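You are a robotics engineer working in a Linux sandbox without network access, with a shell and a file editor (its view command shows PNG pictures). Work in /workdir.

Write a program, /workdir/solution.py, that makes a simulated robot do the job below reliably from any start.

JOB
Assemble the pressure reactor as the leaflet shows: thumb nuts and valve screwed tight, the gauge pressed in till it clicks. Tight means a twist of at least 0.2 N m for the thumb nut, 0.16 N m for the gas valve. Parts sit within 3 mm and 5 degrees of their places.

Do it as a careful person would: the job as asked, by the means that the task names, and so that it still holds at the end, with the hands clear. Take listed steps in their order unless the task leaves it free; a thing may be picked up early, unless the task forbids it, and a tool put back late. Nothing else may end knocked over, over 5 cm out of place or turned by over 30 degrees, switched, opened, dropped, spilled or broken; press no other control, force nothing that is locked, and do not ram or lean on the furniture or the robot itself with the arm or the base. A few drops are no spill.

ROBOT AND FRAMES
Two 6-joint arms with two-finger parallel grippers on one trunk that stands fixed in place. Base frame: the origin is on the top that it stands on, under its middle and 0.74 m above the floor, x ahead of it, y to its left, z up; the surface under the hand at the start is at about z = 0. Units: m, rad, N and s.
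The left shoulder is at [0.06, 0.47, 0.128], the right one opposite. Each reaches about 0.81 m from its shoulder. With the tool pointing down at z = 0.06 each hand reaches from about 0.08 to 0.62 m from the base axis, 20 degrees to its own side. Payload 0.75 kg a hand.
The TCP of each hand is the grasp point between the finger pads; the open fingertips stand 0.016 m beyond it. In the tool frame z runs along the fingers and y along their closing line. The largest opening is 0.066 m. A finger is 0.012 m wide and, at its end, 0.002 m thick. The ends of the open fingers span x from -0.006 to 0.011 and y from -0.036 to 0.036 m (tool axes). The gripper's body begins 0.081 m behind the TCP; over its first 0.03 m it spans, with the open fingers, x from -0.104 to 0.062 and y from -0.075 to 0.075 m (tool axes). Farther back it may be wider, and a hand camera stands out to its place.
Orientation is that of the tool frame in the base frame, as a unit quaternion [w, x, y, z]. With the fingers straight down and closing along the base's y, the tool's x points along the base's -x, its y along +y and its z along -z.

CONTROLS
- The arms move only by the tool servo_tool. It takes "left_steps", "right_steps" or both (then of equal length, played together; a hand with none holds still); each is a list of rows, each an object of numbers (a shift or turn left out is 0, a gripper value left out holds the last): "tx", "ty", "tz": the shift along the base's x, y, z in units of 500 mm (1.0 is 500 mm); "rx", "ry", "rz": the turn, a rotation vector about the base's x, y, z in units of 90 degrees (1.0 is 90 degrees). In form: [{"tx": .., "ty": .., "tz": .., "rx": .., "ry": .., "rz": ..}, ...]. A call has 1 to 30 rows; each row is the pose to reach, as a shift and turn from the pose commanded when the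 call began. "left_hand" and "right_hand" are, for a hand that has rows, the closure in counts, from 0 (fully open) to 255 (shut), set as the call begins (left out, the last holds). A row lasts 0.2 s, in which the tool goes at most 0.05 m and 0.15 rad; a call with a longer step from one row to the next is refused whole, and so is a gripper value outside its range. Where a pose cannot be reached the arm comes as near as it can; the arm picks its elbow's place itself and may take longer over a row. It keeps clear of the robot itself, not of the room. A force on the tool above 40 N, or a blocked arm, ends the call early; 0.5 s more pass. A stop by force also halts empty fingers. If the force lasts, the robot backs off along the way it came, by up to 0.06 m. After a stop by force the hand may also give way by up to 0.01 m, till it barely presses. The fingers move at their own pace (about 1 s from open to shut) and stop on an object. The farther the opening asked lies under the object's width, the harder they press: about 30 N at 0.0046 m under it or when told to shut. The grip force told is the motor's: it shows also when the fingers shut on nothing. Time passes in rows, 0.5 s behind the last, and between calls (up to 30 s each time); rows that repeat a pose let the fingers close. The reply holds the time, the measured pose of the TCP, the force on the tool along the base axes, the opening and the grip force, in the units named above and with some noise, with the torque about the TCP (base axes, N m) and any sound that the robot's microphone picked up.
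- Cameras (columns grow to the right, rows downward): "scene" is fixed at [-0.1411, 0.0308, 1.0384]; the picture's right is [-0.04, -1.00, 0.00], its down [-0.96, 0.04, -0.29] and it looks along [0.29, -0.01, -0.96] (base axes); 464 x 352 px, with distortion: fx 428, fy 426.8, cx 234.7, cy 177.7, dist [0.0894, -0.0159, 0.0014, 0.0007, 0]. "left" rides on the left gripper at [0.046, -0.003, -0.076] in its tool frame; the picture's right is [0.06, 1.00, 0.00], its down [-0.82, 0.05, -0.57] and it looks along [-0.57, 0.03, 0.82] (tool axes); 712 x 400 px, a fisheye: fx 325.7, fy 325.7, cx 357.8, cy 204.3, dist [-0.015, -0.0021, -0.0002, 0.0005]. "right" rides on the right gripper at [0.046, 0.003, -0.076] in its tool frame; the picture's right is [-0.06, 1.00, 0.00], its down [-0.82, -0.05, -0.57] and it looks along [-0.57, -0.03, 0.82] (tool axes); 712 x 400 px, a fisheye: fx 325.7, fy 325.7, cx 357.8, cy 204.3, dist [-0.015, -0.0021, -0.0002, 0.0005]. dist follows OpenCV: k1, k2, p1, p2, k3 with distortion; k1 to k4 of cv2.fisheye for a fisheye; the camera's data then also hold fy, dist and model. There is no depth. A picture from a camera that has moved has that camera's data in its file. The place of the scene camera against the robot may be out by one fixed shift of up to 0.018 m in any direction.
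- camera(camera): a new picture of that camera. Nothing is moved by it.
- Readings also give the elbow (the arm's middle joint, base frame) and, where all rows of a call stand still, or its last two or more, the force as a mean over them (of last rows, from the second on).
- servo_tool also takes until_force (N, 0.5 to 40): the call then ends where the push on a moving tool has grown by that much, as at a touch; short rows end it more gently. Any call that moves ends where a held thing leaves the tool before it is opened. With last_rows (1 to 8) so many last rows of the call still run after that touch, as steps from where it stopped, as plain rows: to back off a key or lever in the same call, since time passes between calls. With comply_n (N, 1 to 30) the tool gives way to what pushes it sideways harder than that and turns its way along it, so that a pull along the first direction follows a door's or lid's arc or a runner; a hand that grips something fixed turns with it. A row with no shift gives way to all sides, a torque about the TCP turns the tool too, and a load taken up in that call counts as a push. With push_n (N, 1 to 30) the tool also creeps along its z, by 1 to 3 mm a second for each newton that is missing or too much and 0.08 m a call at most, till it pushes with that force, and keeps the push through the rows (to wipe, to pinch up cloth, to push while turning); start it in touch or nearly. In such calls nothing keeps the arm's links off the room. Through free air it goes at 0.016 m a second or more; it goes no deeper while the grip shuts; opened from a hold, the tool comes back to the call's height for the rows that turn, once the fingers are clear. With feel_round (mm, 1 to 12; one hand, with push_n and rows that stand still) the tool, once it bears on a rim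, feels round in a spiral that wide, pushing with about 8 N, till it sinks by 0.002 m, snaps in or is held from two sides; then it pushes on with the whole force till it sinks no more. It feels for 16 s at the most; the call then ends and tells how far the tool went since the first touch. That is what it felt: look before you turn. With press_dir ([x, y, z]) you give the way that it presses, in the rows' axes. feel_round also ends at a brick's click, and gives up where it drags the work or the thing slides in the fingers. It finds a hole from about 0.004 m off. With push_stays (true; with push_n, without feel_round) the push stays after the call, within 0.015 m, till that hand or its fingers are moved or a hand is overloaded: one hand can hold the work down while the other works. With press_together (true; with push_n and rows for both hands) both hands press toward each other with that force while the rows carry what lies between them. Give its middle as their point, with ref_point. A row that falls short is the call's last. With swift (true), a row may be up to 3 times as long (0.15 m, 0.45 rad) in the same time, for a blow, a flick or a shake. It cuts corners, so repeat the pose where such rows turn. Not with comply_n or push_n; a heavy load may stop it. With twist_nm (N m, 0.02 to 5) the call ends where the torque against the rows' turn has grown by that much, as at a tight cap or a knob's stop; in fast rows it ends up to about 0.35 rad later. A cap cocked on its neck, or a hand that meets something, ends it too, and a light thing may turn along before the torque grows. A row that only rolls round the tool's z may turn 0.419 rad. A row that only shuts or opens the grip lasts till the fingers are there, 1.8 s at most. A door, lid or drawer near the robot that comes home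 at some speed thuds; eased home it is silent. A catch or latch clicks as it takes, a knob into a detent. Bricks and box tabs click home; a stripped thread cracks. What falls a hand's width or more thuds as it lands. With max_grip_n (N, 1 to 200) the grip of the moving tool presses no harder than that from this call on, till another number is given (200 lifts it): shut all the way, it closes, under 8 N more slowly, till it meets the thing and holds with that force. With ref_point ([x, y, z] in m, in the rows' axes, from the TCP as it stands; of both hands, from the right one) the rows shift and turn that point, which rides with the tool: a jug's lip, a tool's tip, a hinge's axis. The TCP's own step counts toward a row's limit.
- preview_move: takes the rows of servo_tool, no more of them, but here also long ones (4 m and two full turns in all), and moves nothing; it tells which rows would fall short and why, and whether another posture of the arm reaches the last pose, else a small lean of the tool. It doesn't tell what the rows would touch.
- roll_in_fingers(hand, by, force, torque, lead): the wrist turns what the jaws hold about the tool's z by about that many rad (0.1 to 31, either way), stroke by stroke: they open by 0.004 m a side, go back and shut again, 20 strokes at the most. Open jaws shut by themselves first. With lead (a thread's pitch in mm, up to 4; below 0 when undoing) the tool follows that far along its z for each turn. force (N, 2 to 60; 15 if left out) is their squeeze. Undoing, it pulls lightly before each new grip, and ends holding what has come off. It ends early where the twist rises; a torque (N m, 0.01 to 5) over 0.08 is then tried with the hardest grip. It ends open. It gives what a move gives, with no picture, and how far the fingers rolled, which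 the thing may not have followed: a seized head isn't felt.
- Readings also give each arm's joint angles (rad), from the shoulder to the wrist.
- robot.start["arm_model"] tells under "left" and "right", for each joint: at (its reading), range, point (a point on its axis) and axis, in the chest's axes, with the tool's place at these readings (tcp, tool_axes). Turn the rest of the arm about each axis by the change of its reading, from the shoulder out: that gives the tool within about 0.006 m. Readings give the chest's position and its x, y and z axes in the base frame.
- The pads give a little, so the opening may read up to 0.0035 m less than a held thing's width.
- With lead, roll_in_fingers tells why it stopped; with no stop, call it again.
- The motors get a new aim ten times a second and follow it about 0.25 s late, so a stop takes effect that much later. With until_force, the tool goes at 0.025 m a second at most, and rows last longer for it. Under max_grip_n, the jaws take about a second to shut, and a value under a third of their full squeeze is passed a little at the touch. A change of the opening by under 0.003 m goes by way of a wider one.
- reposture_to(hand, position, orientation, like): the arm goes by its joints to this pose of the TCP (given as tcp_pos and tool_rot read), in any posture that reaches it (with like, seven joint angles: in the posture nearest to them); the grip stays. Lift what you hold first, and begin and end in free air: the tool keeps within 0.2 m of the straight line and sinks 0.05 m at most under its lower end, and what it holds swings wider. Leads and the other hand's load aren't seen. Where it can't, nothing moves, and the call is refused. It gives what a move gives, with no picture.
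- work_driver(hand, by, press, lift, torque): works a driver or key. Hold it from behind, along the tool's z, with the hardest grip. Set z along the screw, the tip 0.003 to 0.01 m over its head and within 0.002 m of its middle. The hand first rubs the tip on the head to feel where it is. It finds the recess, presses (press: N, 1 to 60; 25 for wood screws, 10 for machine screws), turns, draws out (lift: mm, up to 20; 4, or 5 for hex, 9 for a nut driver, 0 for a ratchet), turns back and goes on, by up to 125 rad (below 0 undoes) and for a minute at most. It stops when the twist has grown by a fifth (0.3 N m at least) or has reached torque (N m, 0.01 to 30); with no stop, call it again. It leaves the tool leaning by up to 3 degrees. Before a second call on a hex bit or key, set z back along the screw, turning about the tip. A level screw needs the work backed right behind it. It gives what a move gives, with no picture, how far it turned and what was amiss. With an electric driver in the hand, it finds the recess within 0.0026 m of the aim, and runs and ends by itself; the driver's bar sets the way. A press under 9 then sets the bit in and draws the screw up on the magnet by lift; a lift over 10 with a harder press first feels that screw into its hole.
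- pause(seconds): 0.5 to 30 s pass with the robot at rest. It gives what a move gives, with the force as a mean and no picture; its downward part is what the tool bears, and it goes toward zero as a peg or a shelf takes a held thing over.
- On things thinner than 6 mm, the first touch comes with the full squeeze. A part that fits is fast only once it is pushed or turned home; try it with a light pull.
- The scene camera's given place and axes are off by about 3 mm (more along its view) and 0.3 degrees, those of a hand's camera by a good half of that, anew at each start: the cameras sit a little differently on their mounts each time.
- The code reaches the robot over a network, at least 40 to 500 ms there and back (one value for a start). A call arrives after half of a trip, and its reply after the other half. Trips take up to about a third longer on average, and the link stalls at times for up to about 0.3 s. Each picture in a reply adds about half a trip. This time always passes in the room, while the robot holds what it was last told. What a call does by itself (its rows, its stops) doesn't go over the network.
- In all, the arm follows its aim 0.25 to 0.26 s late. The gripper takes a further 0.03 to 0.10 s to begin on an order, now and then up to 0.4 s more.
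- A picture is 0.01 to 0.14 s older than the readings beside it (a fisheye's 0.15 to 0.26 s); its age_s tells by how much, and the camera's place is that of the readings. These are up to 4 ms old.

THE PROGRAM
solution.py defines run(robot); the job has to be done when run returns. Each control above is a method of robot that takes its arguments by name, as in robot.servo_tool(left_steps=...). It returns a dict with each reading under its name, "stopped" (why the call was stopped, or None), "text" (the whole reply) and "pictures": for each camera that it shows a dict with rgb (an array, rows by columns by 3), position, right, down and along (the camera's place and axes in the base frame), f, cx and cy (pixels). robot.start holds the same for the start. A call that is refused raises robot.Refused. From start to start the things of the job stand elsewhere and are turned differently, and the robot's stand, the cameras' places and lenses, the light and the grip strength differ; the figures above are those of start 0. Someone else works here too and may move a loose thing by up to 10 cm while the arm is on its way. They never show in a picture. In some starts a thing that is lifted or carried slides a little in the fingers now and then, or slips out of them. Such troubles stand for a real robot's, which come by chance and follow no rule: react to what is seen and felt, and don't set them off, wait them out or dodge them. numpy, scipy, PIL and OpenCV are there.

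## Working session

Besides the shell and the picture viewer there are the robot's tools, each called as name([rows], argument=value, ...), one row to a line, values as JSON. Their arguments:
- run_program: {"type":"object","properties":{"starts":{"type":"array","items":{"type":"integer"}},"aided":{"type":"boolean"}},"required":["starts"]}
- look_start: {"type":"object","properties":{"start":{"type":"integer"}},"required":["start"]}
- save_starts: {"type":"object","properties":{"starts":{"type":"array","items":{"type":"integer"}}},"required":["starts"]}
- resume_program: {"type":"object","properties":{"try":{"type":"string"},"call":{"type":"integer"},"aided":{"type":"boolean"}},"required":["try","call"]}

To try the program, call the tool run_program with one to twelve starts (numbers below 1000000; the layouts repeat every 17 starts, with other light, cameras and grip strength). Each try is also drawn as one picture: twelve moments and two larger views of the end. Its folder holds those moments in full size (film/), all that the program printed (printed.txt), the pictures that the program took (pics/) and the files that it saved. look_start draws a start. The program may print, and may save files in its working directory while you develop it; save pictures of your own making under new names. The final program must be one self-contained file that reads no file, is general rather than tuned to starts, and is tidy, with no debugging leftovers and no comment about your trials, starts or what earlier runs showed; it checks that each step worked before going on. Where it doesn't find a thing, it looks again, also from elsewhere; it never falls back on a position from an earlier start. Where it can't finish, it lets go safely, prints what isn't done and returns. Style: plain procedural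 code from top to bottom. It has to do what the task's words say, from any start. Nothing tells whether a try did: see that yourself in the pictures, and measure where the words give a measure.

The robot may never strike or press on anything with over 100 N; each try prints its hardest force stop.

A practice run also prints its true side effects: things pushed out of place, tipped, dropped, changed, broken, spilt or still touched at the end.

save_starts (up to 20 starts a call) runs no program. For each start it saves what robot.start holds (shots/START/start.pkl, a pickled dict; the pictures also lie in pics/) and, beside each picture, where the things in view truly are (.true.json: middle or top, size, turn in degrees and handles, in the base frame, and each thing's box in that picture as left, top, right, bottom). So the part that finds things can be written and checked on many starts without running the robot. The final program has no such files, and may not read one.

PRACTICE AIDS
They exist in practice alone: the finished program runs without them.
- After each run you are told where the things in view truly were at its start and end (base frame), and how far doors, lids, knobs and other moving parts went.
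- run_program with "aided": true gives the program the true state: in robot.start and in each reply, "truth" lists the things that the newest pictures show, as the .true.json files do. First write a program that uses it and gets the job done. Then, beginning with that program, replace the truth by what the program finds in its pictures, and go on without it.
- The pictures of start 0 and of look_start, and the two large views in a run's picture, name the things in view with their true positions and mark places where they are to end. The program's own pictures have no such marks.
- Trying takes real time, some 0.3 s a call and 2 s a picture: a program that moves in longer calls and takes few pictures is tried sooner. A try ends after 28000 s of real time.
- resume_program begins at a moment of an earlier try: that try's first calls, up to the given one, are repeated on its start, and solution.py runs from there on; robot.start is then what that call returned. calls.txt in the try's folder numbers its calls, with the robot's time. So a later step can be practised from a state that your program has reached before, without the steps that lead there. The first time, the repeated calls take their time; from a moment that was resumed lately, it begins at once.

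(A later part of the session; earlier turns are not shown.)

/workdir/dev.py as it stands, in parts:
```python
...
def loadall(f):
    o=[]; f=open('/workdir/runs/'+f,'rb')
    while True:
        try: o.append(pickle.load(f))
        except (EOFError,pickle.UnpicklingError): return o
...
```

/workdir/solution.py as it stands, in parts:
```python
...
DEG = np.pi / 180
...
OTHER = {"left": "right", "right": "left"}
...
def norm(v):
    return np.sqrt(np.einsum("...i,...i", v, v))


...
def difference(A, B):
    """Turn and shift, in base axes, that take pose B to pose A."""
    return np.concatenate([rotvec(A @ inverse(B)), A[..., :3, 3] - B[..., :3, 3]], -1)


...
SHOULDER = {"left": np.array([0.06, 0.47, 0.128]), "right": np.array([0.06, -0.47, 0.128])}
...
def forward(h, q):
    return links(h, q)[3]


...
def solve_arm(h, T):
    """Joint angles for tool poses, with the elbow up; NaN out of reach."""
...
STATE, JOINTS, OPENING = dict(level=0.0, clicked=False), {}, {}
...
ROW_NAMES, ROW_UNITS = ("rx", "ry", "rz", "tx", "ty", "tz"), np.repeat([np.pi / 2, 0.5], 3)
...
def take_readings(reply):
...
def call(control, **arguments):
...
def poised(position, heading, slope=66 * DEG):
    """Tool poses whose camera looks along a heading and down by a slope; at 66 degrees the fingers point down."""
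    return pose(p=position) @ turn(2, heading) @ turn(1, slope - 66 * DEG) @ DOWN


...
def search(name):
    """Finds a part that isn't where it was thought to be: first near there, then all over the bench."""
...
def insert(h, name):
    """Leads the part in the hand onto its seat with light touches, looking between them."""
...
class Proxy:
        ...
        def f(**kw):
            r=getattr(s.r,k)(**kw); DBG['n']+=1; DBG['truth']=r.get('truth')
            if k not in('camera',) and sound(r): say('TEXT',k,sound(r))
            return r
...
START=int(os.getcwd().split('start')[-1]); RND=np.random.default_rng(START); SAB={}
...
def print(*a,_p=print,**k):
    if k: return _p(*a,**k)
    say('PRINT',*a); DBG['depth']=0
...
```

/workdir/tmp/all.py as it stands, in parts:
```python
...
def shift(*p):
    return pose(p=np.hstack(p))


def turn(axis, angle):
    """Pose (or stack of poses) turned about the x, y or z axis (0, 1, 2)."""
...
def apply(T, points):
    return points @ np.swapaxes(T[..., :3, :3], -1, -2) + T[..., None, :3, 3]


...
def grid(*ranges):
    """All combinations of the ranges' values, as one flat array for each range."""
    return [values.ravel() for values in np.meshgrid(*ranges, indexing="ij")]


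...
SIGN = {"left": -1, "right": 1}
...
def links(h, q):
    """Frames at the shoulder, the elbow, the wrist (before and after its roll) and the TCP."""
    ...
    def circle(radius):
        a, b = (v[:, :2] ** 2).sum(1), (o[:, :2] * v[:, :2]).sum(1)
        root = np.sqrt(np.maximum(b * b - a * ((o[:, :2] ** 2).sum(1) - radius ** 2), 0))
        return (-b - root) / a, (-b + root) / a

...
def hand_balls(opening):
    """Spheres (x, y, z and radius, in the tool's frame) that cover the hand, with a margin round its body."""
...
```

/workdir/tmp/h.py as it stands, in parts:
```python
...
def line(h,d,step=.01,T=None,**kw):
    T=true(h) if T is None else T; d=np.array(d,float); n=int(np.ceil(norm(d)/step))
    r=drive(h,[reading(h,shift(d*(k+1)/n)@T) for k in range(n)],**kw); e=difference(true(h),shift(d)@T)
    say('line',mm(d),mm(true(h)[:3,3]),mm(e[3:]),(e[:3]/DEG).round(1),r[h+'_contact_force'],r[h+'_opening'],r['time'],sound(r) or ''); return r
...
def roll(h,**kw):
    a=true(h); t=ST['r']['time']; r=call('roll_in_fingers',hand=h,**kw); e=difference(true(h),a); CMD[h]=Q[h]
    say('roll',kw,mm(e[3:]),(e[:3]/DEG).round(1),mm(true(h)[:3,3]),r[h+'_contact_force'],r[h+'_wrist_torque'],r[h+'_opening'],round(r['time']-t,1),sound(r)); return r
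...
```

```bash
cd /workdir && cat src/j_plan.py src/h_look.py
```

```text
# ---------------------------------------------------------------- choosing grasps

GRASP = np.dtype([("hand", "U5"), ("tool", float, (4, 4)), ("width", float), ("opening", float), ("cost", float), ("load", float)])
# Where parts can be held: a frame whose z is the feature's axis, its width and how far the fingertips go past its
# middle (in mm), a cost, and the azimuths of its flats if it isn't round.
HOLDS = {
    "liner": [(shift(0, 0, 0.077), 44, 11, 0, None), (shift(0, 0, 0.04), 44, 11, 0.9, None)],
    "lid": [(shift(0, 0, 0.011), 44, 4, 0, None), (shift(0, 0, 0.007), 44, 4, 0.6, None)],
    "gasket": [(shift(0, 0, 0.003), 58, 6, 0, None), (shift(0, 0, 0.003), 58, 2.5, 0.6, None)],
    "head": [(shift(0, 0, 0.0175), 52, 5, 0, None)],
    "nut": [(shift(0, 0, 0.025), 25.2, 7, 0, None), (shift(0, 0, 0.009), 16, 5, 0.5, None),
            (shift(0, 0, 0.0155) @ SIDEWAYS, 31, 5, 0.9, (90, 270))],
    "valve": [(shift(0, 0, 0.033), 25.2, 8, 0, (0, 180)), (shift(0, 0, 0.052), 18, 5, 0.3, None),
              (shift(0, 0, 0.007), 18, 5, 1.2, None), (shift(0.0255, 0, 0.0315) @ SIDEWAYS, 18.4, 5, 1.5, None)],
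    "gauge": [(shift(0, 0, 0.05), 21.6, 8, 0, (90, 270)), (shift(0, 0, 0.05) @ SIDEWAYS, 49.6, 6, 0.4, None),
              (shift(0, 0, 0.018), 15.2, 5, 1.2, None)],
}


def grasps(kind, fineness=1):
    """Grasps for a kind of part. Each comes with the fingers well open, and at a higher cost narrow and shallow."""
    found = []
    for frame, width, depth, cost, flats in HOLDS[kind]:
        pitch, azimuth = grid(np.arange(-168, 181, 12 / fineness), flats or np.arange(0, 360, 15 / fineness))
        fingers = hand_balls(width * MM)
        for play, reach, extra in ((8, depth, 0), (4.5, 0.6 * depth, 0.3)):
            tools = frame @ turn(2, np.array(azimuth) * DEG) @ turn(1, pitch * DEG) @ DOWN @ shift(0, 0, (reach - 16) * MM)
            tools = tools[(distance(SHAPES[kind], apply(tools, fingers[:, :3])) - fingers[:, 3]).min(1) > -1.2 * MM]
            found += [(h, T, width * MM, min(width + 2 * play, 66) * MM, cost + extra + 1.2 * slant, MASS.get(kind, 0))
                      for h in HANDS for T, slant in zip(tools, tilt(tools @ DOWN))]
    return np.array(found, GRASP)


GRASPS = {kind: grasps(kind) for kind in HOLDS}
# Heights of a part's foot over the reactor's: where it first touches, where it is let go, and where it ends.
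HEIGHTS = {"liner": (0.112, 0.056, 0.032), "lid": (0.123, 0.118, 0.117), "gasket": (0.132, 0.12, 0.112),
           "head": (0.14, 0.118, 0.118), "nut": (0.14, 0.134, 0.1265), "valve": (0.16, 0.154, 0.149),
           "gauge": (0.209, 0.198, 0.198)}
SEATS = {name: STUDS[NUTS.index(name)] if name in NUTS else np.eye(4) for name in PARTS}
ANY_HEADING = attitudes([0], range(0, 360, 15))
HEADINGS = dict(head=attitudes([0], range(0, 360, 90)), gauge=attitudes([0], [180]))
# Ways to put a part down: its tilt and spin as it is let go, the tilt that it then topples to, and how far it drops.
UPRIGHT, LYING = [(0, 0, 0, 0)], [(90, spin, 90, 0) for spin in range(0, 360, 30)]
RESTING = dict(nut=UPRIGHT + LYING, liner=UPRIGHT + LYING, valve=UPRIGHT + LYING[3::3],
               lid=UPRIGHT + [(180, 0, 180, 0)] + [(72, spin, 0, 0.03) for spin in range(0, 360, 30)],
               gauge=LYING[::6] + [(65, 90, 65, 0), (65, 270, 65, 0), (15, 180, 90, 0), (25, 180, 90, 0)])


def seat_of(name):
    """The foot of the upright line on which a part belongs."""
    return THINGS["reactor"]["pose"] @ SEATS[name]


def goals_of(name):
    """The poses at which a part may be let go on the reactor, and how far over them it is brought first."""
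    touch, release, _ = HEIGHTS[kind_of(name)]
    return seat_of(name) @ shift(release * Z) @ HEADINGS.get(name, ANY_HEADING), max(touch, 0.13) + 0.03 - release


def reserve(q, load=0):
    """How far postures are from the joints' limits, from stretched ones and from all that the shoulder can lift:
    1 is ample, 0 or less too near."""
    limits = np.minimum(q - LOW, HIGH - q).min(-1) - 0.15
    least = np.min([limits / 0.3, (q[..., 2] - UPPER_BEND - 17 * DEG) / (15 * DEG), (q[..., 4] - 0.35) / 0.25], 0)
    if load > 0.3:
        able = least > 0
        least[able] = np.minimum(least[able], (10.5 - np.abs(weight_torque("right", q[able], load)[:, 1])) / 0.6)
    return np.minimum(np.nan_to_num(least), 1)


def ease(poses, options, solids, rise, play=None):
    """For each pose of a part and each grasp: the room and reach for coming to it and rising from it, up to 2, or -inf."""
    tools, scores = poses[:, None] @ options["tool"], np.full((len(poses), len(options)), -np.inf)
    openings = options["opening"] if play is None else options["width"] + play
    for h, opening in set(zip(options["hand"], openings)):
        where = np.nonzero((options["hand"] == h) & (openings == opening) & (reserve(solve_arm(h, tools)) > 0))
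        T = tools[where]
        q = reading(h, np.array([T, T @ shift(0, 0, -0.02), T @ shift(0, 0, -0.045), shift(rise * Z) @ T]))
        reach = reserve(q, options["load"][0]).min(0)
        gap = np.where(reach > 0, 0.008, 0)
        for postures in q[:3]:
            able = gap > 1.5 * MM
            gap[able] = np.minimum(gap[able], room(h, postures[able], hand_balls(opening), solids))
        scores[where] = np.where(gap > 1.5 * MM, gap / 0.008 + reach, -np.inf)
    return scores


def placings(name, options, others):
    """For each grasp, how well it serves to put a part on the reactor."""
    goals, rise = goals_of(name)
    if name in HEADINGS:
        return ease(goals, options, others, rise, 9 * MM).max(0)
    traits = np.c_[options["hand"] == "left", options["width"], options["tool"][:, 2]].round(4) + 0.0
    _, first, alike = np.unique(traits, axis=0, return_index=True, return_inverse=True)
    return ease(goals, options[first], others, rise, 9 * MM).max(0)[alike]


def free_spots(thing, others):
    """Places on the bench that are well clear of everything else, those near the middle first."""
    spots = np.transpose(grid(np.arange(0.08, 0.44, 0.02), np.arange(-0.34, 0.35, 0.02), [STATE["level"]]))
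    size = 0.8 * norm(points_of(thing) - middle(thing)).max()
    gaps = np.min([distance(others, spots + height * Z) for height in (0.006, 0.05, 0.11)], 0) - size
    merit, chosen = np.where(gaps > 0.012, 4 * np.minimum(gaps, 0.07) - norm(spots - [0.2, 0, 0]), -np.inf), []
    while len(chosen) < 10 and np.isfinite(merit.max()):
        chosen.append(spots[merit.argmax()])
        merit[norm(spots - chosen[-1]) < 0.07] = -np.inf
    return np.reshape(chosen, (-1, 3))


def rough_gaps(solids, points):
    """Distances from points to the solids, looked up in a coarse grid."""
    cells, where = np.unique(np.round(points / 0.02 + 64).astype(int) @ [128 * 128, 128, 1], return_inverse=True)
    return distance(solids, (np.transpose(np.unravel_index(cells, (128,) * 3)) - 64) * 0.02)[where].reshape(points.shape[:-1])


def shortlist(frames, rest, options, scores, solids):
    """For each place on the bench, the grasps that promise most by their scores, the reach and the rough room."""
    balls, promise = hand_balls(options["width"].min() + 9 * MM), np.full((len(frames), len(options)), -np.inf)
    above = (apply(rest @ options["tool"], balls[:, :3])[..., 2] - balls[:, 3]).min(1) > 1.5 * MM
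    bulk = balls[[-22, -13, -12, -11, -6, -5, -3, -1]]
    for h in HANDS:
        able = np.flatnonzero(above & np.isfinite(scores) & (options["hand"] == h))
        tools = frames[:, None] @ rest @ options["tool"][able]
        reach = reserve(solve_arm(h, shift(0.03 * Z) @ tools), options["load"][0])
        f, k = np.nonzero(reach > 0)
        gaps = (rough_gaps(solids, apply(tools[f, k], bulk[:, :3])) - bulk[:, 3]).min(1)
        promise[f, able[k]] = np.where(gaps > 0, reach[f, k] + scores[able[k]] + np.minimum(gaps / 0.03, 1) - 1, -np.inf)
    return np.argsort(-promise, 1)[:, :20:2], promise.max(1)


def relay(thing, options, picks, places, others):
    """The grasp and the place on the bench by which a part gets nearest to being put on the reactor, and their score."""
    kind, spots, ideas = thing["kind"], free_spots(thing, others), []
    places, frames = places - options["cost"], (pose(p=spots)[:, None] @ ANY_HEADING).reshape(-1, 4, 4)
    for lean, spin, toppled, drop in RESTING.get(kind, UPRIGHT):
        release, rest = (resting(kind, T) for T in attitudes([lean, toppled], [0], [spin]))
        first, there = shortlist(frames, shift(drop * Z) @ release, options, picks, others)
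        second, onward = shortlist(frames, rest, options, places, others)
        order = np.argsort(-np.minimum(there, 2) - np.maximum(onward, -3))
        ideas += [(frames[k] @ shift(drop * Z) @ release, frames[k] @ rest, first[k], second[k], 0.5 * (lean != toppled))
                  for k in order[:20:2] if np.isfinite(there[k])]
    best = (-np.inf, None, None)
    for goal, end, first, second, cost in ideas:
        there = np.minimum(picks[first] + ease(goal[None], options[first], others, 0.04)[0], 2.5)
        onward = (places[second] + ease(end[None], options[second], others, 0.05)[0]).max()
        score = min(there.max(), onward) if np.isfinite(onward) else there.max() - 9 + (end[2, 2] > thing["pose"][2, 2] + 0.3)
        if score - cost > best[0]:
            best = (score - cost, options[first[there.argmax()]], goal)
    return best


def plan(name):
    """A grasp for a part (None if there is none), and a place on the bench if it has to be put down and taken anew on its way."""
    thing = THINGS[name]
    options, others = GRASPS[thing["kind"]], surroundings(without=[thing])
    brushing = (shift(2.5 * MM * Z) @ thing["pose"])[None]  # the fingertips may brush what the part lies on
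    picks = ease(brushing, options, surroundings(), 0.05)[0]
    if picks.max() < 1.2:
        finer = grasps(thing["kind"], 3)
        scores = ease(brushing, finer, surroundings(), 0.05)[0]
        best = np.argsort(-scores)[:60]
        options, picks = np.r_[options, finer[best]], np.r_[picks, scores[best]]
    places = placings(name, options, others)
    direct = picks + places - options["cost"] - thing.get("failures", 0) * np.random.default_rng().random(len(options))
    score, grasp, goal = (-np.inf, None, None) if direct.max() > 1.2 else relay(thing, options, picks - options["cost"] / 3, places, others)
    if score - 0.7 > direct.max():
        return grasp, goal
    return options[direct.argmax()] if np.isfinite(direct.max()) else None, None


def plan_drag(name):
    """A hand, its pose with the shut fingertips on top of a part, and a shift that draws the part toward free bench."""
    thing, others = THINGS[name], surroundings(without=[THINGS[name]])
    points, eye = apply(thing["pose"], inner_points(thing["kind"])), middle(thing) + Z
    tops = eye + unit(points - eye) * cast(solids_of([thing]), eye, unit(points - eye))[0][:, None]
    tops = tops[tops[:, 2] > tops[:, 2].max() - 2 * MM]
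    crest = tops[np.argmax(distance(others, tops + 0.03 * Z) - 0.9 * norm(tops - tops.mean(0)))]
    ways = 0.05 * turn(2, np.arange(0, 360, 20) * DEG)[:, :3, 0]
    tools = shift(crest) @ attitudes([0, 15, 30, 45], range(0, 360, 30), range(0, 360, 45)) @ DOWN @ shift(0, 0, -0.016)
    options = np.array([(h, T, 0, 0, 0, 0) for h in HANDS for T in tools], GRASP)
    scores = ease(pose(p=np.vstack([0 * X, ways])), options, others, 0.04)
    open_way = np.min([distance(others, points + share * ways[:, None] + 2 * MM * Z) for share in (0.2, 0.5, 1)], (0, 2)) > -MM
    gain = np.where(open_way, 40 * distance(others, crest + ways + 0.03 * Z), -np.inf)
    merit = np.minimum(scores[:1], scores[1:]) + gain[:, None] - tilt(options["tool"] @ DOWN) + 0.3 * np.random.default_rng().random(scores[1:].shape)
    if not np.isfinite(merit.max()):
        raise Setback(f"the {name} can't be reached where it is")
    way, option = np.unravel_index(merit.argmax(), merit.shape)
    return str(options["hand"][option]), options["tool"][option], ways[way]


# ---------------------------------------------------------------- taking pictures

# Where the left hand stands for the survey (x, y, z), and its camera's heading and slope; the right one mirrors it.
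SURVEY = [(0.20, 0.21, 0.21, 100, 100), (0.16, 0.10, 0.24, 65, 50), (0.29, 0.33, 0.25, 45, 100), (0.30, 0.07, 0.23, 5, 80),
          (0.14, 0.15, 0.24, -30, 50), (0.16, 0.35, 0.22, -25, 55), (0.32, 0.36, 0.24, -70, 60), (0.27, 0.35, 0.22, -105, 50),
          (0.36, 0.26, 0.24, -150, 60), (0.34, 0.09, 0.23, -185, 95)]


def place_of(picture):
    """The camera's pose as the robot reads it."""
    u, _, v = np.linalg.svd(np.c_[picture["right"], picture["down"], picture["along"]])
    return pose(u @ v, picture["position"])


def align(view):
    """Sets a view's joints and pose from the camera's place at the moment of the picture."""
    h = view["hand"]
    view["q"][h] = joints_for(h, view["q"][h], view["read"] @ inverse(MOUNT[h]))
    view["pose"] = camera_pose(h, view["q"][h])
    return view


def photograph(h):
    picture = STATE["robot"].camera(camera=h)["pictures"][h]
    LENS[h] = dict({key: picture[key] for key in ("f", "fy", "cx", "cy", "dist")}, size=picture["rgb"].shape[1::-1])
    view = dict(hand=h, rgb=np.ascontiguousarray(picture["rgb"]), read=place_of(picture), q=dict(JOINTS), opening=dict(OPENING))
    return align(view) if h in MOUNT else view


def sweep(h):
    """Pictures of one hand's side of the bench."""
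    side, views = -SIGN[h], []
    make_way(h)
    for x, y, z, heading, slope in SURVEY:
        try:
            travel(h, reading(h, poised([x, side * y, z], side * heading * DEG, slope * DEG)), **jaws(h, 4 * MM))
        except Setback:
            continue
        views.append(photograph(h))
    return views


def survey():
    """Looks over the whole bench with both hands, and learns the arms' errors and the light from the pictures."""
    FURNITURE["unseen"] = block((120, 700), (-700, 700), (0, 160), BLACK, edges=False)
    views = []
    for h in HANDS:
        own = sweep(h)
        if len(own) < len(SURVEY) / 2:
            raise Setback(f"the {h} hand couldn't look round")
        mounts = np.array([inverse(forward(h, view["q"][h])) @ view["read"] for view in own])
        MOUNT[h] = pose(Rotation.from_matrix(mounts[:, :3, :3]).mean().as_matrix(), mounts[:, :3, 3].mean(0))
        views += map(align, own)
    del FURNITURE["unseen"]
    calibrate(views)
    balance(views)
    return views


def viewpoint(h, points, solids, distances, slopes, taken):
    """The posture from which a camera best sees points, unlike the views already taken; None if there is none."""
    centre = points.mean(0)
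    far, heading, slope = grid(distances, np.arange(0, 360, 15) * DEG, np.array(slopes) * DEG)
    T = poised(np.zeros(3), heading, slope)
    gaze = T[:, :3, :3] @ turn(1, -24 * DEG)[:3, 2]
    eyes = centre - far[:, None] * gaze
    T[:, :3, 3] = eyes - T[:, :3, :3] @ MOUNT[h][:3, 3]
    q = reading(h, T)
    merit = -2 * far - 0.04 * norm(np.nan_to_num(q) - JOINTS[h])
    for view in taken:
        merit -= 0.9 * (gaze @ unit(centre - view["pose"][:3, 3])) ** 4
    free = np.flatnonzero(room(h, q, carried(h), surroundings(h)) > 0.024)
    for k in free:
        merit[k] += (cast(solids, eyes[k], unit(points - eyes[k]))[0] > norm(points - eyes[k]) - 5 * MM).mean()
    return next((q[k] for k in free[np.argsort(-merit[free])][:5] if route(h, q[k]) is not None), None)


def look_at(h, points, solids, distances, slopes, taken=()):
    """A picture of points past the solids, as a list that is empty where the arm has no place to stand."""
    if OPENING[h] < 0.06:
        set_fingers(h, 0.066)
    goal = viewpoint(h, points, solids, distances, slopes, taken)
    if goal is None:
        return []
    travel(h, goal)
    return [photograph(h)]


def points_of(thing):
    return apply(thing["pose"], inner_points(thing["kind"])[::3])
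```

```bash
cd /workdir && cat > tmp/pv.py <<'E'
import pickle,os
def run(robot):
    STATE["robot"]=robot; take_readings(robot.start); h='right'
    rng=np.random.default_rng(1); q0=JOINTS[h]; f=open('pv.txt','w')
    T=poised([0.2,-0.25,0.12],0)
    q=solve_arm(h,T); 
    call("reposture_to", hand=h, position=T[:3, 3].tolist(), like=np.insert(q, 2, 0).tolist(), orientation=np.roll(Rotation.from_matrix(T[:3, :3]).as_quat(), 1).tolist())
    for k in range(4):
        goal=np.array([50,-20,165,15,60,rng.uniform(-170,170)])*DEG
        path=np.linspace(q,goal,31)[1:]
        rows=difference(forward(h,path),T)/ROW_UNITS
        t=robot.preview_move(**{h+'_steps':[dict(zip(ROW_NAMES,r)) for r in rows.tolist()]})
        print(goal/DEG,{k:v for k,v in t.items() if k!='pictures'},file=f)
E
cat src/*.py tmp/pv.py > solution.py
```

```text
(no output)
```

run_program(starts=[0], aided=true)

```text
start 0: the program ran to its end; ended at 3 s after 5 calls; force stops 0; side effects: none; picture: runs/039_start0/film.png
truly, at the start (base frame, m): white liner middle [0.181, 0.331, 0.046], turned 105.0 degrees; liner lid middle [0.477, 0.231, 0.008], turned 62.0 degrees; red gasket middle [0.142, 0.156, 0.029], turned -86.0 degrees; reactor head middle [0.252, 0.164, 0.041], turned -86.0 degrees; thumb nut middle [0.086, -0.203, 0.016], turned -143.0 degrees; thumb nut middle [0.208, -0.339, 0.016], turned -116.0 degrees; thumb nut middle [0.147, 0.04, 0.016], turned 89.0 degrees; thumb nut middle [0.268, 0.029, 0.016], turned 34.0 degrees; gas valve middle [0.119, -0.143, 0.03], turned 107.0 degrees; pressure gauge middle [0.177, -0.368, 0.019], turned -23.0 degrees; leaflet middle [0.475, -0.202, 0.133], turned -88.0 degrees; parts board middle [0.207, 0.16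, 0.016], turned -86.0 degrees; parts board middle [0.215, -0.26, 0.012], turned -90.0 degrees
truly, at the end (base frame, m): white liner middle [0.181, 0.331, 0.046], turned 105.0 degrees; liner lid middle [0.477, 0.231, 0.008], turned 62.0 degrees; red gasket middle [0.142, 0.156, 0.029], turned -86.0 degrees; reactor head middle [0.252, 0.164, 0.041], turned -86.0 degrees; thumb nut middle [0.086, -0.203, 0.016], turned -143.0 degrees; thumb nut middle [0.208, -0.339, 0.016], turned -116.0 degrees; thumb nut middle [0.147, 0.04, 0.016], turned 89.0 degrees; thumb nut middle [0.268, 0.029, 0.016], turned 34.0 degrees; gas valve middle [0.119, -0.143, 0.03], turned 107.0 degrees; pressure gauge middle [0.177, -0.368, 0.019], turned -23.0 degrees; parts board middle [0.215, -0.26, 0.012], turned -90.0 degrees; leaflet middle [0.475, -0.202, 0.133], turned -88.0 degrees; parts board middle [0.207, 0.16, 0.016], turned -86.0 degrees; yellow sample tube middle [0.207, -0.565, 0.101], turned -90.0 degrees; green sample tube middle [0.259, -0.565, 0.101], turned -90.0 degrees; tube holder middle [0.285, -0.565, 0.026], turned -90.0 degrees
```

```bash
cd /workdir && cut -c1-1500 runs/039_start0/pv.txt
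```

```text
[ 50.        -20.        165.         15.         60.          4.0193524] {'stopped': None, 'text': "right hand would fall short: row 17, 18, 19, 20, 21, 22, 23, 24, 25, 26, 27, 28, 29, 30 (row 17: the arm would meet the robot's body; short by 0.008 m and 0.017 rad; no clear posture reaches the last pose from here)", 'right hand would fall short': "row 17, 18, 19, 20, 21, 22, 23, 24, 25, 26, 27, 28, 29, 30 (row 17: the arm would meet the robot's body; short by 0.008 m and 0.017 rad; no clear posture reaches the last pose from here)", 'truth': [{'name': 'white liner', 'centre': [0.181, 0.331, 0.046], 'size': [0.044, 0.044, 0.091], 'yaw': 105.0, 'tilt': 0, 'foot_top_z': [0.0, 0.091]}, {'name': 'liner lid', 'centre': [0.477, 0.231, 0.008], 'size': [0.044, 0.044, 0.015], 'yaw': 62.0, 'tilt': 0, 'foot_top_z': [0.0, 0.015]}, {'name': 'red gasket', 'centre': [0.142, 0.156, 0.029], 'size': [0.058, 0.057, 0.006], 'yaw': -86.0, 'tilt': 0, 'foot_top_z': [0.026, 0.032]}, {'name': 'reactor head', 'centre': [0.252, 0.164, 0.041], 'size': [0.104, 0.104, 0.042], 'yaw': -86.0, 'tilt': 0, 'foot_top_z': [0.02, 0.062]}, {'name': 'thumb nut', 'centre': [0.086, -0.203, 0.016], 'size': [0.026, 0.026, 0.031], 'yaw': -143.0, 'tilt': 0, 'foot_top_z': [0.0, 0.031]}, {'name': 'thumb nut', 'centre': [0.208, -0.339, 0.016], 'size': [0.026, 0.026, 0.031], 'yaw': -116.0, 'tilt': 0, 'foot_top_z': [0.0, 0.031]}, {'name': 'thumb nut', 'centre': [0.147, 0.04, 0.016], 'size': [0.026, 0.026, 0.031], 'yaw': 89.0, 
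[ 50.         -20.         165.          15.          60.
 153.15765675] {'stopped': None, 'text': "right hand would fall short: row 18, 19, 20, 21, 22, 23, 24, 25, 26, 27, 28, 29, 30 (row 18: the arm would meet the robot's body; short by 0.008 m and 0.07 rad; no clear posture reaches the last pose from here)", 'right hand would fall short': "row 18, 19, 20, 21, 22, 23, 24, 25, 26, 27, 28, 29, 30 (row 18: the arm would meet the robot's body; short by 0.008 m and 0.07 rad; no clear posture reaches the last pose from here)", 'truth': [{'name': 'white liner', 'centre': [0.181, 0.331, 0.046], 'size': [0.044, 0.044, 0.091], 'yaw': 105.0, 'tilt': 0, 'foot_top_z': [0.0, 0.091]}, {'name': 'liner lid', 'centre': [0.477, 0.231, 0.008], 'size': [0.044, 0.044, 0.015], 'yaw': 62.0, 'tilt': 0, 'foot_top_z': [0.0, 0.015]}, {'name': 'red gasket', 'centre': [0.142, 0.156, 0.029], 'size': [0.058, 0.057, 0.006], 'yaw': -86.0, 'tilt': 0, 'foot_top_z': [0.026, 0.032]}, {'name': 'reactor head', 'centre': [0.252, 0.164, 0.041], 'size': [0.104, 0.104, 0.042], 'yaw': -86.0, 'tilt': 0, 'foot_top_z': [0.02, 0.062]}, {'name': 'thumb nut', 'centre': [0.086, -0.203, 0.016], 'size': [0.026, 0.026, 0.031], 'yaw': -143.0, 'tilt': 0, 'foot_top_z': [0.0, 0.031]}, {'name': 'thumb nut', 'centre': [0.208, -0.339, 0.016], 'size': [0.026, 0.026, 0.031], 'yaw': -116.0, 'tilt': 0, 'foot_top_z': [0.0, 0.031]}, {'name': 'thumb nut', 'centre': [0.147, 0.04, 0.016], 'size': [0.026, 0.026, 0.031], 'yaw': 89.0, 'tilt': 0, 'foot_top_z': [0.0, 0.031]}, {'name': 'thumb nut', 'centre
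[  50.          -20.          165.           15.           60.
 -120.98573168] {'stopped': None, 'text': "right hand would fall short: row 19, 20, 21, 22, 23, 24, 25, 26, 27, 28, 29, 30 (row 19: the arm would meet the robot's body; short by 0.005 m and 0.052 rad; no clear posture reaches the last pose from here)", 'right hand would fall short': "row 19, 20, 21, 22, 23, 24, 25, 26, 27, 28, 29, 30 (row 19: the arm would meet the robot's body; short by 0.005 m and 0.052 rad; no clear posture reaches the last pose from here)", 'truth': [{'name': 'white liner', 'centre': [0.181, 0.331, 0.046], 'size': [0.044, 0.044, 0.091], 'yaw': 105.0, 'tilt': 0, 'foot_top_z': [0.0, 0.091]}, {'name': 'liner lid', 'centre': [0.477, 0.231, 0.008], 'size': [0.044, 0.044, 0.015], 'yaw': 62.0, 'tilt': 0, 'foot_top_z': [0.0, 0.015]}, {'name': 'red gasket', 'centre': [0.142, 0.156, 0.029], 'size': [0.058, 0.057, 0.006], 'yaw': -86.0, 'tilt': 0, 'foot_top_z': [0.026, 0.032]}, {'name': 'reactor head', 'centre': [0.252, 0.164, 0.041], 'size': [0.104, 0.104, 0.042], 'yaw': -86.0, 'tilt': 0, 'foot_top_z': [0.02, 0.062]}, {'name': 'thumb nut', 'centre': [0.086, -0.203, 0.016], 'size': [0.026, 0.026, 0.031], 'yaw': -143.0, 'tilt': 0, 'foot_top_z': [0.0, 0.031]}, {'name': 'thumb nut', 'centre': [0.208, -0.339, 0.016], 'size': [0.026, 0.026, 0.031], 'yaw': -116.0, 'tilt': 0, 'foot_top_z': [0.0, 0.031]}, {'name': 'thumb nut', 'centre': [0.147, 0.04, 0.016], 'size': [0.026, 0.026, 0.031], 'yaw': 89.0, 'tilt': 0, 'foot_top_z': [0.0, 0.031]}, {'name': 'thumb nut', 'centre': [0
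[ 50.         -20.         165.          15.          60.
 152.54081203] {'stopped': None, 'text': "right hand would fall short: row 18, 19, 20, 21, 22, 23, 24, 25, 26, 27, 28, 29, 30 (row 18: the arm would meet the robot's body; short by 0.008 m and 0.07 rad; no clear posture reaches the last pose from here)", 'right hand would fall short': "row 18, 19, 20, 21, 22, 23, 24, 25, 26, 27, 28, 29, 30 (row 18: the arm would meet the robot's body; short by 0.008 m and 0.07 rad; no clear posture reaches the last pose from here)", 'truth': [{'name': 'white liner', 'centre': [0.181, 0.331, 0.046], 'size': [0.044, 0.044, 0.091], 'yaw': 105.0, 'tilt': 0, 'foot_top_z': [0.0, 0.091]}, {'name': 'liner lid', 'centre': [0.477, 0.231, 0.008], 'size': [0.044, 0.044, 0.015], 'yaw': 62.0, 'tilt': 0, 'foot_top_z': [0.0, 0.015]}, {'name': 'red gasket', 'centre': [0.142, 0.156, 0.029], 'size': [0.058, 0.057, 0.006], 'yaw': -86.0, 'tilt': 0, 'foot_top_z': [0.026, 0.032]}, {'name': 'reactor head', 'centre': [0.252, 0.164, 0.041], 'size': [0.104, 0.104, 0.042], 'yaw': -86.0, 'tilt': 0, 'foot_top_z': [0.02, 0.062]}, {'name': 'thumb nut', 'centre': [0.086, -0.203, 0.016], 'size': [0.026, 0.026, 0.031], 'yaw': -143.0, 'tilt': 0, 'foot_top_z': [0.0, 0.031]}, {'name': 'thumb nut', 'centre': [0.208, -0.339, 0.016], 'size': [0.026, 0.026, 0.031], 'yaw': -116.0, 'tilt': 0, 'foot_top_z': [0.0, 0.031]}, {'name': 'thumb nut', 'centre': [0.147, 0.04, 0.016], 'size': [0.026, 0.026, 0.031], 'yaw': 89.0, 'tilt': 0, 'foot_top_z': [0.0, 0.031]}, {'name': 'thumb nut', 'centre
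```

```bash
cd /workdir && cat > tmp/pv.py <<'E'
import pickle,os,re
def run(robot):
    STATE["robot"]=robot; take_readings(robot.start); START=int(os.getcwd().split('start')[-1]); h='right' if START%2==0 else 'left'
    rng=np.random.default_rng(START); f=open('pv.pkl','wb')
    o=OTHER[h]; qo=np.array([10,-10,80,0,90,0])*DEG; T=forward(o,qo)
    call("reposture_to", hand=o, position=T[:3, 3].tolist(), like=np.insert(qo, 2, 0).tolist(), orientation=np.roll(Rotation.from_matrix(T[:3, :3]).as_quat(), 1).tolist())
    q=np.array([60,0,80,0,90,0])*DEG; T=forward(h,q)
    call("reposture_to", hand=h, position=T[:3, 3].tolist(), like=np.insert(q, 2, 0).tolist(), orientation=np.roll(Rotation.from_matrix(T[:3, :3]).as_quat(), 1).tolist())
    def prev(path):
        rows=difference(forward(h,path),T)/ROW_UNITS
        try: t=robot.preview_move(**{h+'_steps':[dict(zip(ROW_NAMES,r)) for r in rows.tolist()]})['text']
        except robot.Refused as e: return -1,str(e)
        m=re.search(r'\(row (\d+): ([^;)]*)',t)
        return (int(m.group(1))-1,m.group(2)) if m else (None,t)
    n=0
    while n<260:
        goal=rng.uniform([-10,-70,130,-100,15,-165],[140,25,172,100,122,165])*DEG
        G=forward(h,goal)
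        if G[2,3]<-.02 or norm(G[:2,3]-SHOULDER[h][:2])>.2 or G[2,2]>.3: continue
        n+=1
        mid=goal.copy(); mid[2]=85*DEG; mid[1]=min(goal[1],0)*.3+goal[1]*.7
        lead=np.linspace(q,mid,9)[1:]; path=np.linspace(mid,goal,23)[1:]
        k,why=prev(np.r_[lead,path])
        if k is None: pickle.dump((h,goal,None,'free'),f); continue
        if k<9: pickle.dump((h,None,None,why),f); continue
        a,b=path[k-9],path[k-8]
        fine=np.linspace(a,b,13)[1:]; k2,why2=prev(np.r_[lead,np.linspace(mid,a,9)[1:],fine])
        if k2 is None or k2<16: pickle.dump((h,None,None,'odd '+why),f); continue
        pickle.dump((h,np.r_[[a],fine][k2-16],fine[k2-16],why2),f); f.flush()
E
cat src/*.py tmp/pv.py > solution.py
```

```text
(no output)
```

run_program(starts=[0,9,4], aided=true)

```text
start 0: the program ran to its end; ended at 41 s after 408 calls; force stops 0; side effects: none; picture: runs/040_start0/film.png
truly, at the start (base frame, m): white liner middle [0.181, 0.331, 0.046], turned 105.0 degrees; liner lid middle [0.477, 0.231, 0.008], turned 62.0 degrees; red gasket middle [0.142, 0.156, 0.029], turned -86.0 degrees; reactor head middle [0.252, 0.164, 0.041], turned -86.0 degrees; thumb nut middle [0.086, -0.203, 0.016], turned -143.0 degrees; thumb nut middle [0.208, -0.339, 0.016], turned -116.0 degrees; thumb nut middle [0.147, 0.04, 0.016], turned 89.0 degrees; thumb nut middle [0.268, 0.029, 0.016], turned 34.0 degrees; gas valve middle [0.119, -0.143, 0.03], turned 107.0 degrees; pressure gauge middle [0.177, -0.368, 0.019], turned -23.0 degrees; leaflet middle [0.475, -0.202, 0.133], turned -88.0 degrees; parts board middle [0.207, 0.16, 0.016], turned -86.0 degrees; parts board middle [0.215, -0.26, 0.012], turned -90.0 degrees
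truly, at the end (base frame, m): white liner middle [0.181, 0.331, 0.046], turned 105.0 degrees; liner lid middle [0.477, 0.231, 0.008], turned 62.0 degrees; red gasket middle [0.142, 0.156, 0.029], turned -86.0 degrees; reactor head middle [0.252, 0.164, 0.041], turned -86.0 degrees; thumb nut middle [0.086, -0.203, 0.016], turned -143.0 degrees; thumb nut middle [0.208, -0.339, 0.016], turned -116.0 degrees; thumb nut middle [0.147, 0.04, 0.016], turned 89.0 degrees; thumb nut middle [0.268, 0.029, 0.016], turned 34.0 degrees; gas valve middle [0.119, -0.143, 0.03], turned 107.0 degrees; pressure gauge middle [0.177, -0.368, 0.019], turned -23.0 degrees; parts board middle [0.215, -0.26, 0.012], turned -90.0 degrees; leaflet middle [0.475, -0.202, 0.133], turned -88.0 degrees; parts board middle [0.207, 0.16, 0.016], turned -86.0 degrees

start 9: the program ran to its end; ended at 70 s after 396 calls; force stops 0; side effects: none; picture: runs/040_start9/film.png
truly, at the start (base frame, m): white liner middle [0.479, 0.374, 0.046], turned -167.0 degrees; liner lid middle [0.067, 0.311, 0.008], turned 95.0 degrees; red gasket middle [0.156, 0.133, 0.029], turned -79.0 degrees; reactor head middle [0.264, 0.154, 0.041], turned -79.0 degrees; thumb nut middle [0.043, -0.164, 0.016], turned -116.0 degrees; thumb nut middle [0.409, -0.16, 0.016], turned -78.0 degrees; thumb nut middle [0.309, -0.228, 0.013], turned -84.0 degrees; thumb nut middle [0.108, -0.169, 0.028], turned 75.0 degrees; gas valve middle [0.021, -0.249, 0.013], turned 103.0 degrees; pressure gauge middle [0.228, -0.315, 0.038], turned 10.0 degrees; parts board middle [0.22, 0.146, 0.016], turned -79.0 degrees; parts board middle [0.175, -0.194, 0.012], turned -84.0 degrees; leaflet middle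 [0.534, -0.09, 0.133], turned -90.0 degrees; green sample tube middle [0.309, -0.515, 0.101], turned -90.0 degrees; yellow sample tube middle [0.257, -0.515, 0.101], turned -90.0 degrees; red sample tube middle [0.361, -0.515, 0.101], turned -90.0 degrees
truly, at the end (base frame, m): white liner middle [0.479, 0.374, 0.046], turned -167.0 degrees; liner lid middle [0.067, 0.311, 0.008], turned 95.0 degrees; red gasket middle [0.156, 0.133, 0.029], turned -79.0 degrees; reactor head middle [0.264, 0.154, 0.041], turned -79.0 degrees; thumb nut middle [0.043, -0.164, 0.016], turned -116.0 degrees; thumb nut middle [0.409, -0.16, 0.016], turned -78.0 degrees; thumb nut middle [0.309, -0.228, 0.013], turned -84.0 degrees; thumb nut middle [0.108, -0.169, 0.028], turned 75.0 degrees; gas valve middle [0.021, -0.249, 0.013], turned 103.0 degrees; pressure gauge middle [0.228, -0.315, 0.038], turned 10.0 degrees; blue sample tube middle [0.413, -0.515, 0.101], turned -90.0 degrees; red sample tube middle [0.361, -0.515, 0.101], turned -90.0 degrees; parts board middle [0.22, 0.146, 0.016], turned -79.0 degrees; green sample tube middle [0.309, -0.515, 0.101], turned -90.0 degrees; tube holder middle [0.335, -0.515, 0.026], turned -90.0 degrees; leaflet middle [0.534, -0.09, 0.133], turned -90.0 degrees

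start 4: the program ran to its end; ended at 78 s after 391 calls; force stops 0; side effects: none; picture: runs/040_start4/film.png
truly, at the start (base frame, m): white liner middle [0.379, 0.097, 0.046], turned -11.0 degrees; liner lid middle [0.057, 0.295, 0.008], turned 80.0 degrees; red gasket middle [0.165, 0.272, 0.029], turned -84.0 degrees; reactor head middle [0.275, 0.284, 0.041], turned -84.0 degrees; thumb nut middle [0.187, -0.017, 0.016], turned -78.0 degrees; thumb nut middle [0.1, -0.01, 0.016], turned 83.0 degrees; thumb nut middle [0.344, -0.221, 0.016], turned -156.0 degrees; thumb nut middle [0.2, -0.084, 0.028], turned -131.0 degrees; gas valve middle [0.36, 0.028, 0.03], turned -113.0 degrees; pressure gauge middle [0.159, 0.083, 0.038], turned -10.0 degrees; parts board middle [0.265, -0.11, 0.012], turned -90.0 degrees; parts board middle [0.23, 0.279, 0.016], turned -84.0 degrees; leaflet middle [0.522, 0.004, 0.133], turned -90.0 degrees; yellow sample tube middle [0.257, -0.415, 0.101], turned -90.0 degrees; green sample tube middle [0.309, -0.415, 0.101], turned -90.0 degrees; red sample tube middle [0.361, -0.415, 0.101], turned -90.0 degrees
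truly, at the end (base frame, m): white liner middle [0.379, 0.097, 0.046], turned -11.0 degrees; liner lid middle [0.057, 0.295, 0.008], turned 80.0 degrees; red gasket middle [0.165, 0.272, 0.029], turned -84.0 degrees; reactor head middle [0.275, 0.284, 0.041], turned -84.0 degrees; thumb nut middle [0.187, -0.017, 0.016], turned -78.0 degrees; thumb nut middle [0.1, -0.01, 0.016], turned 83.0 degrees; thumb nut middle [0.344, -0.221, 0.016], turned -156.0 degrees; thumb nut middle [0.2, -0.084, 0.028], turned -131.0 degrees; gas valve middle [0.36, 0.028, 0.03], turned -113.0 degrees; pressure gauge middle [0.159, 0.083, 0.038], turned -10.0 degrees; parts board middle [0.265, -0.11, 0.012], turned -90.0 degrees; red sample tube middle [0.361, -0.415, 0.101], turned -90.0 degrees; leaflet middle [0.522, 0.004, 0.133], turned -90.0 degrees; blue sample tube middle [0.413, -0.415, 0.101], turned -90.0 degrees; tube holder middle [0.335, -0.415, 0.026], turned -90.0 degrees; parts board middle [0.23, 0.279, 0.016], turned -84.0 degrees
```

```bash
cd /workdir && cat > tmp/t21.py <<'E'
exec(open('/workdir/dev.py').read())
import collections
D=[x for s in (0,9,4) for x in loadall('040_start%d/pv.pkl'%s)]
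print(collections.Counter((d[0],d[3][:50],d[1] is None) for d in D))
B=[d for d in D if d[2] is not None and 'body' in d[3]]
balls=hand_balls(.066)
rows=[]
for h,a,b,_ in B:
    waist,elbow,wrist,T=links(h,a); c=apply(T,balls[:,:3])-SHOULDER[h]
    up=(waist@turn(1,a[1]))[:3,2]
    d_up=norm(c-up*np.clip(c@up,0,.33)[:,None])-balls[:,3]
    d_base=norm(c-Z*np.clip(c[:,2],-.128,0)[:,None])-balls[:,3]
    rows.append((d_up.min(),d_base.min(),d_up.argmin(),d_base.argmin(),(c@up)[d_up.argmin()],c[d_base.argmin(),2]))
R=np.array(rows); print(len(R))
import matplotlib; matplotlib.use('Agg'); import matplotlib.pyplot as P
P.figure(figsize=(8,7)); P.scatter(R[:,0]*1e3,R[:,1]*1e3,c=R[:,3],s=9); P.colorbar(); P.xlabel('upper'); P.ylabel('base'); P.grid(); P.savefig('tmp/m.png',dpi=80)
E
python3 tmp/t21.py
```

```text
Counter({('right', "the arm would meet the robot's body", False): 252, ('right', 'free', False): 151, ('left', "the arm would meet the robot's body", False): 126, ('left', 'free', False): 86, ('right', "the arm can't take that pose from this posture", True): 33, ('right', 'joint 5 at its end (1 is at the shoulder', True): 25, ('right', "the arm would meet the robot's body", True): 23, ('right', "odd the arm would meet the robot's body", True): 16, ('left', "the arm can't take that pose from this posture", True): 15, ('left', 'joint 5 at its end (1 is at the shoulder', True): 13, ('right', 'joint 6 at its end (1 is at the shoulder', True): 10, ('left', "the arm would meet the robot's body", True): 7, ('left', 'joint 6 at its end (1 is at the shoulder', False): 7, ('left', 'joint 6 at its end (1 is at the shoulder', True): 3, ('right', 'joint 6 at its end (1 is at the shoulder', False): 3, ('right', 'joint 1 at its end (1 is at the shoulder', True): 2, ('right', "odd the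 arm can't take that pose from this posture", True): 2, ('left', 'joint 5 at its end (1 is at the shoulder', False): 1, ('left', 'the arm is stretched', True): 1, ('left', 'joint 1 at its end (1 is at the shoulder', True): 1, ('right', 'joint 2 at its end (1 is at the shoulder', False): 1, ('right', 'the arm is stretched', True): 1, ('right', 'joint 5 at its end (1 is at the shoulder', False): 1})
378Traceback (most recent call last):
  File "/workdir/tmp/t21.py", line 15, in <module>
    import matplotlib; matplotlib.use('Agg'); import matplotlib.pyplot as P
    ^^^^^^^^^^^^^^^^^
ModuleNotFoundError: No module named 'matplotlib'
```

```bash
cd /workdir && python3 - <<'E'
import re
s=open('tmp/t21.py').read()
s=s[:s.index('import matplotlib')]
s+='''
print('upper',np.percentile(R[:,0]*1e3,[0,5,25,50,75,95,100]),'base',np.percentile(R[:,1]*1e3,[0,5,25,50,75,95,100]))
m=np.minimum(R[:,0],R[:,1]); print(np.percentile(m*1e3,[0,5,25,50,75,95,100]))
for k in np.argsort(-m)[:25]:
    h,a=B[k][:2]; T=forward(h,a); print(h,(a/DEG).round(),(R[k,[0,1,4,5]]*1e3).round(),R[k,2:4],((T[:3,3]-SHOULDER[h])*1e3).round())
print(len(balls)); print((balls[54:]*1e3).round().T)
'''
open('tmp/t21.py','w').write(s)
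E
python3 tmp/t21.py | tail -33; grep -n "def arm_shape" -A12 src/b_shapes.py; grep -n "def hand_shape" -A14 src/b_shapes.py; grep -n "^POLE" -A3 src/*.py
```

```text
378
upper [  7.75  29.56  49.87  69.48  98.94 128.17 149.44] base [  7.75  31.97  52.69  71.65  96.08 113.61 158.71]
[  7.75  29.56  49.87  68.88  95.51 113.43 149.44]
right [ 129.    9.  128.   35.  107. -104.] [149. 159.  58.  27.] [41. 29.] [-184.   52.    2.]
right [123.  -1. 137.  12.  81. 120.] [129. 128.  41. -60.] [64.  0.] [-116.  101.  -69.]
left [121.  -0. 145.  57.  88. -56.] [124. 127.  32.  32.] [73. 73.] [-220.  -40.  -13.]
right [ 63.  13. 140. -28.  76. -59.] [123. 120.   5. -29.] [58. 58.] [ 142.   74. -108.]
right [ 17.   4. 134.  13.  84. -99.] [130. 119. -28. -63.] [35.  5.] [129.  88. -73.]
right [ 39.   5. 134.   2.  81. -94.] [136. 118. -36. -77.] [34.  5.] [115. 104. -86.]
left [ 17.  14. 142.  38.  89. -19.] [126. 118.  41. -60.] [72. 47.] [  73. -151.  -65.]
right [ 63.  15. 136. -29.  93. 126.] [124. 118.  -6. -45.] [38. 26.] [142.  65. -63.]
left [  17.   23.  140.   33.   83. -106.] [123. 117.  29. -61.] [59. 44.] [  76. -134. -108.]
left [ 45.  12. 134. -20.  90.  13.] [143. 117. -39. -88.] [32.  2.] [141. -43. -72.]
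left [ 41.  17. 141. -28.  68. 117.] [ 126.  117.   -6. -103.] [63. 41.] [ 156.  -21. -140.]
right [ 31.  12. 129.   7.  98.   5.] [131. 117. -33. -59.] [2. 2.] [106.  91. -56.]
right [ 16.   9. 131.  12.  97.  -8.] [131. 116. -42. -61.] [2. 2.] [118.  76. -49.]
left [ 40.   9. 135. -15.  83. -52.] [133. 115. -18. -83.] [38.  1.] [144. -52. -89.]
left [ 44. -15. 139.   5.  79.  52.] [115. 115. -21.  11.] [47. 47.] [  97. -120.  -47.]
right [ 47.  -3. 141.  12.  75.  23.] [124. 115. -41. -92.] [44.  2.] [ 68. 132. -85.]
right [ 42.  -1. 134. -13.  87. -77.] [123. 115. -35. -46.] [21.  3.] [138.  66. -54.]
right [ 59.   4. 144. -26.  68.  99.] [114. 114.  -1. -10.] [59. 59.] [ 143.   79. -110.]
left [ 16.  13. 134.  14.  84.  91.] [133. 114. -24. -78.] [33.  3.] [118. -86. -96.]
left [  63.   10.  133.   -5.   85. -111.] [133. 113. -31. -73.] [24.  0.] [  81. -122.  -88.]
right [ 52.  22. 136. -19.  86.  68.] [130. 113.  -5. -79.] [38.  2.] [ 118.   46. -104.]
right [  51.   17.  134.  -10.   84. -119.] [139. 113. -24. -87.] [33.  3.] [ 110.   78. -106.]
right [ 17.  19. 129.  -4. 102.  34.] [119. 112.  -4. -40.] [2. 2.] [126.  26. -57.]
right [  -5.   19.  144.   41.   79. -111.] [114. 112.  18. -27.] [63. 63.] [ 122.  118. -102.]
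left [103.  -0. 135.  -6.  88. 158.] [115. 112.  92. -57.] [66.  3.] [ -10. -139.  -56.]
76
[[ -13.  -13.  -13.  -13.  -13.   11.   11.   11.   11.   11.  -93.  -93.  -93.  -93.  -55.  -55.  -55.  -55.   46.   52.    0.    0.]
 [ -56.  -28.    0.   28.   56.  -56.  -28.    0.   28.   56.  -12.  -12.   12.   12.  -12.  -12.   12.   12.    0.    0.    0.    0.]
 [ -94.  -94.  -94.  -94.  -94.  -94.  -94.  -94.  -94.  -94. -116. -162. -116. -162. -116. -162. -116. -162.  -98. -125. -140. -200.]
 [  30.   30.   30.   30.   30.   30.   30.   30.   30.   30.   40.   40.   40.   40.   40.   40.   40.   40.   32.   36.   48.   52.]]
68:def arm_shape(h, q):
69-    waist, elbow, wrist, _ = links(h, q)
70-    upper = waist @ turn(1, q[1])
71-    return joined(drum(35, (-30, 330), BLACK, upper, False), drum(35, (-60, 320), BLACK, elbow, False),
72-                  drum(75, (-128, 30), BLACK, waist, False))
73-
74-
75-def cast(solids, eye, directions):
76-    """How far each ray runs till it meets a solid, and which one it meets (-1: none)."""
77-    R, offset = solids["pose"][:, :3, :3], solids["pose"][:, :3, 3] - eye
78-    size = norm(solids["half"]) + np.abs(solids["flare"]).sum(1) * solids["half"][:, 2]
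79-    gap = (offset ** 2).sum(1) - size ** 2
80-    ray, k = np.nonzero(directions @ offset.T > np.where(gap > 0, np.sqrt(np.abs(gap)), -np.inf))
57:def hand_shape(opening):
58-    finger = joined(block((-16, 20), (0, 14), (-50, 16), BLACK, edges=False, flare=(-0.39, -0.33, -0.36, 0)),
59-                    block((-26, 32), (0, 28), (-73, -50), BLACK, edges=False))
60-    mirrored = finger.copy()
61-    mirrored["pose"][:, 1, 3] *= -1
62-    mirrored["flare"] = finger["flare"][:, [0, 1, 3, 2]]
63-    return joined(placed(finger, shift(0, opening / 2, 0)), placed(mirrored, shift(0, -opening / 2, 0)),
64-                  block((-32, 30), (-75, 75), (-112, -73), BLACK, edges=False),
65-                  block((-118, -32), (-36, 36), (-190, -88), BLACK, edges=False), drum(38, (-230, -112), BLACK, edges=False))
66-
67-
68-def arm_shape(h, q):
69-    waist, elbow, wrist, _ = links(h, q)
70-    upper = waist @ turn(1, q[1])
71-    return joined(drum(35, (-30, 330), BLACK, upper, False), drum(35, (-60, 320), BLACK, elbow, False),
src/e_find.py:6:POLE = joined(drum(46, (0, 45), BLACK, edges=False), drum(40, (45, 115), BLACK, edges=False),
src/e_find.py-7-              drum(22, (0, 900), BLACK, shift(0, 0, 0.09) @ turn(1, -20 * DEG), False),
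src/e_find.py-8-              *[drum(115, (0, 22), BLACK, shift(*SHOULDER[h][:2], 0), False) for h in HANDS])
src/e_find.py-9-
```

```bash
cd /workdir && cat > tmp/t22.py <<'E'
exec(open('/workdir/dev.py').read())
D=[x for s in (0,9,4) for x in loadall('040_start%d/pv.pkl'%s)]
B=[d for d in D if d[2] is not None and 'body' in d[3]]; F=[d for d in D if d[3]=='free']
def plot(f):
    im=np.full((420,420,3),255,np.uint8)
    for g in range(-300,301,50):
        cv2.line(im,(210+int(g*.8),0),(210+int(g*.8),420),(200,200,200) if g else (0,0,0)); cv2.line(im,(0,210+int(g*.8)),(420,210+int(g*.8)),(200,200,200) if g else (0,0,0))
    for S,c in ((F,(0,180,0)),(B,(0,0,255))):
        for h,a,*_ in S:
            x,y=f(h,a); cv2.circle(im,(210+int(x*800),210-int(y*800)),2,c,-1)
    return im
def pt(h,a,z): return ((forward(h,a)@shift(0,0,z))[:3,3]-SHOULDER[h])*[1,SIGN[h],1]
ims=[plot(lambda h,a:(norm(pt(h,a,z)[:2]),pt(h,a,z)[2])) for z in (0,-.1,-.2)]+[plot(lambda h,a:pt(h,a,z)[:2]) for z in (0,-.1,-.2)]
cv2.imwrite('tmp/m.png',np.vstack([np.hstack(ims[:3]),np.hstack(ims[3:])]))
E
python3 tmp/t22.py
```

```text
(no output)
```

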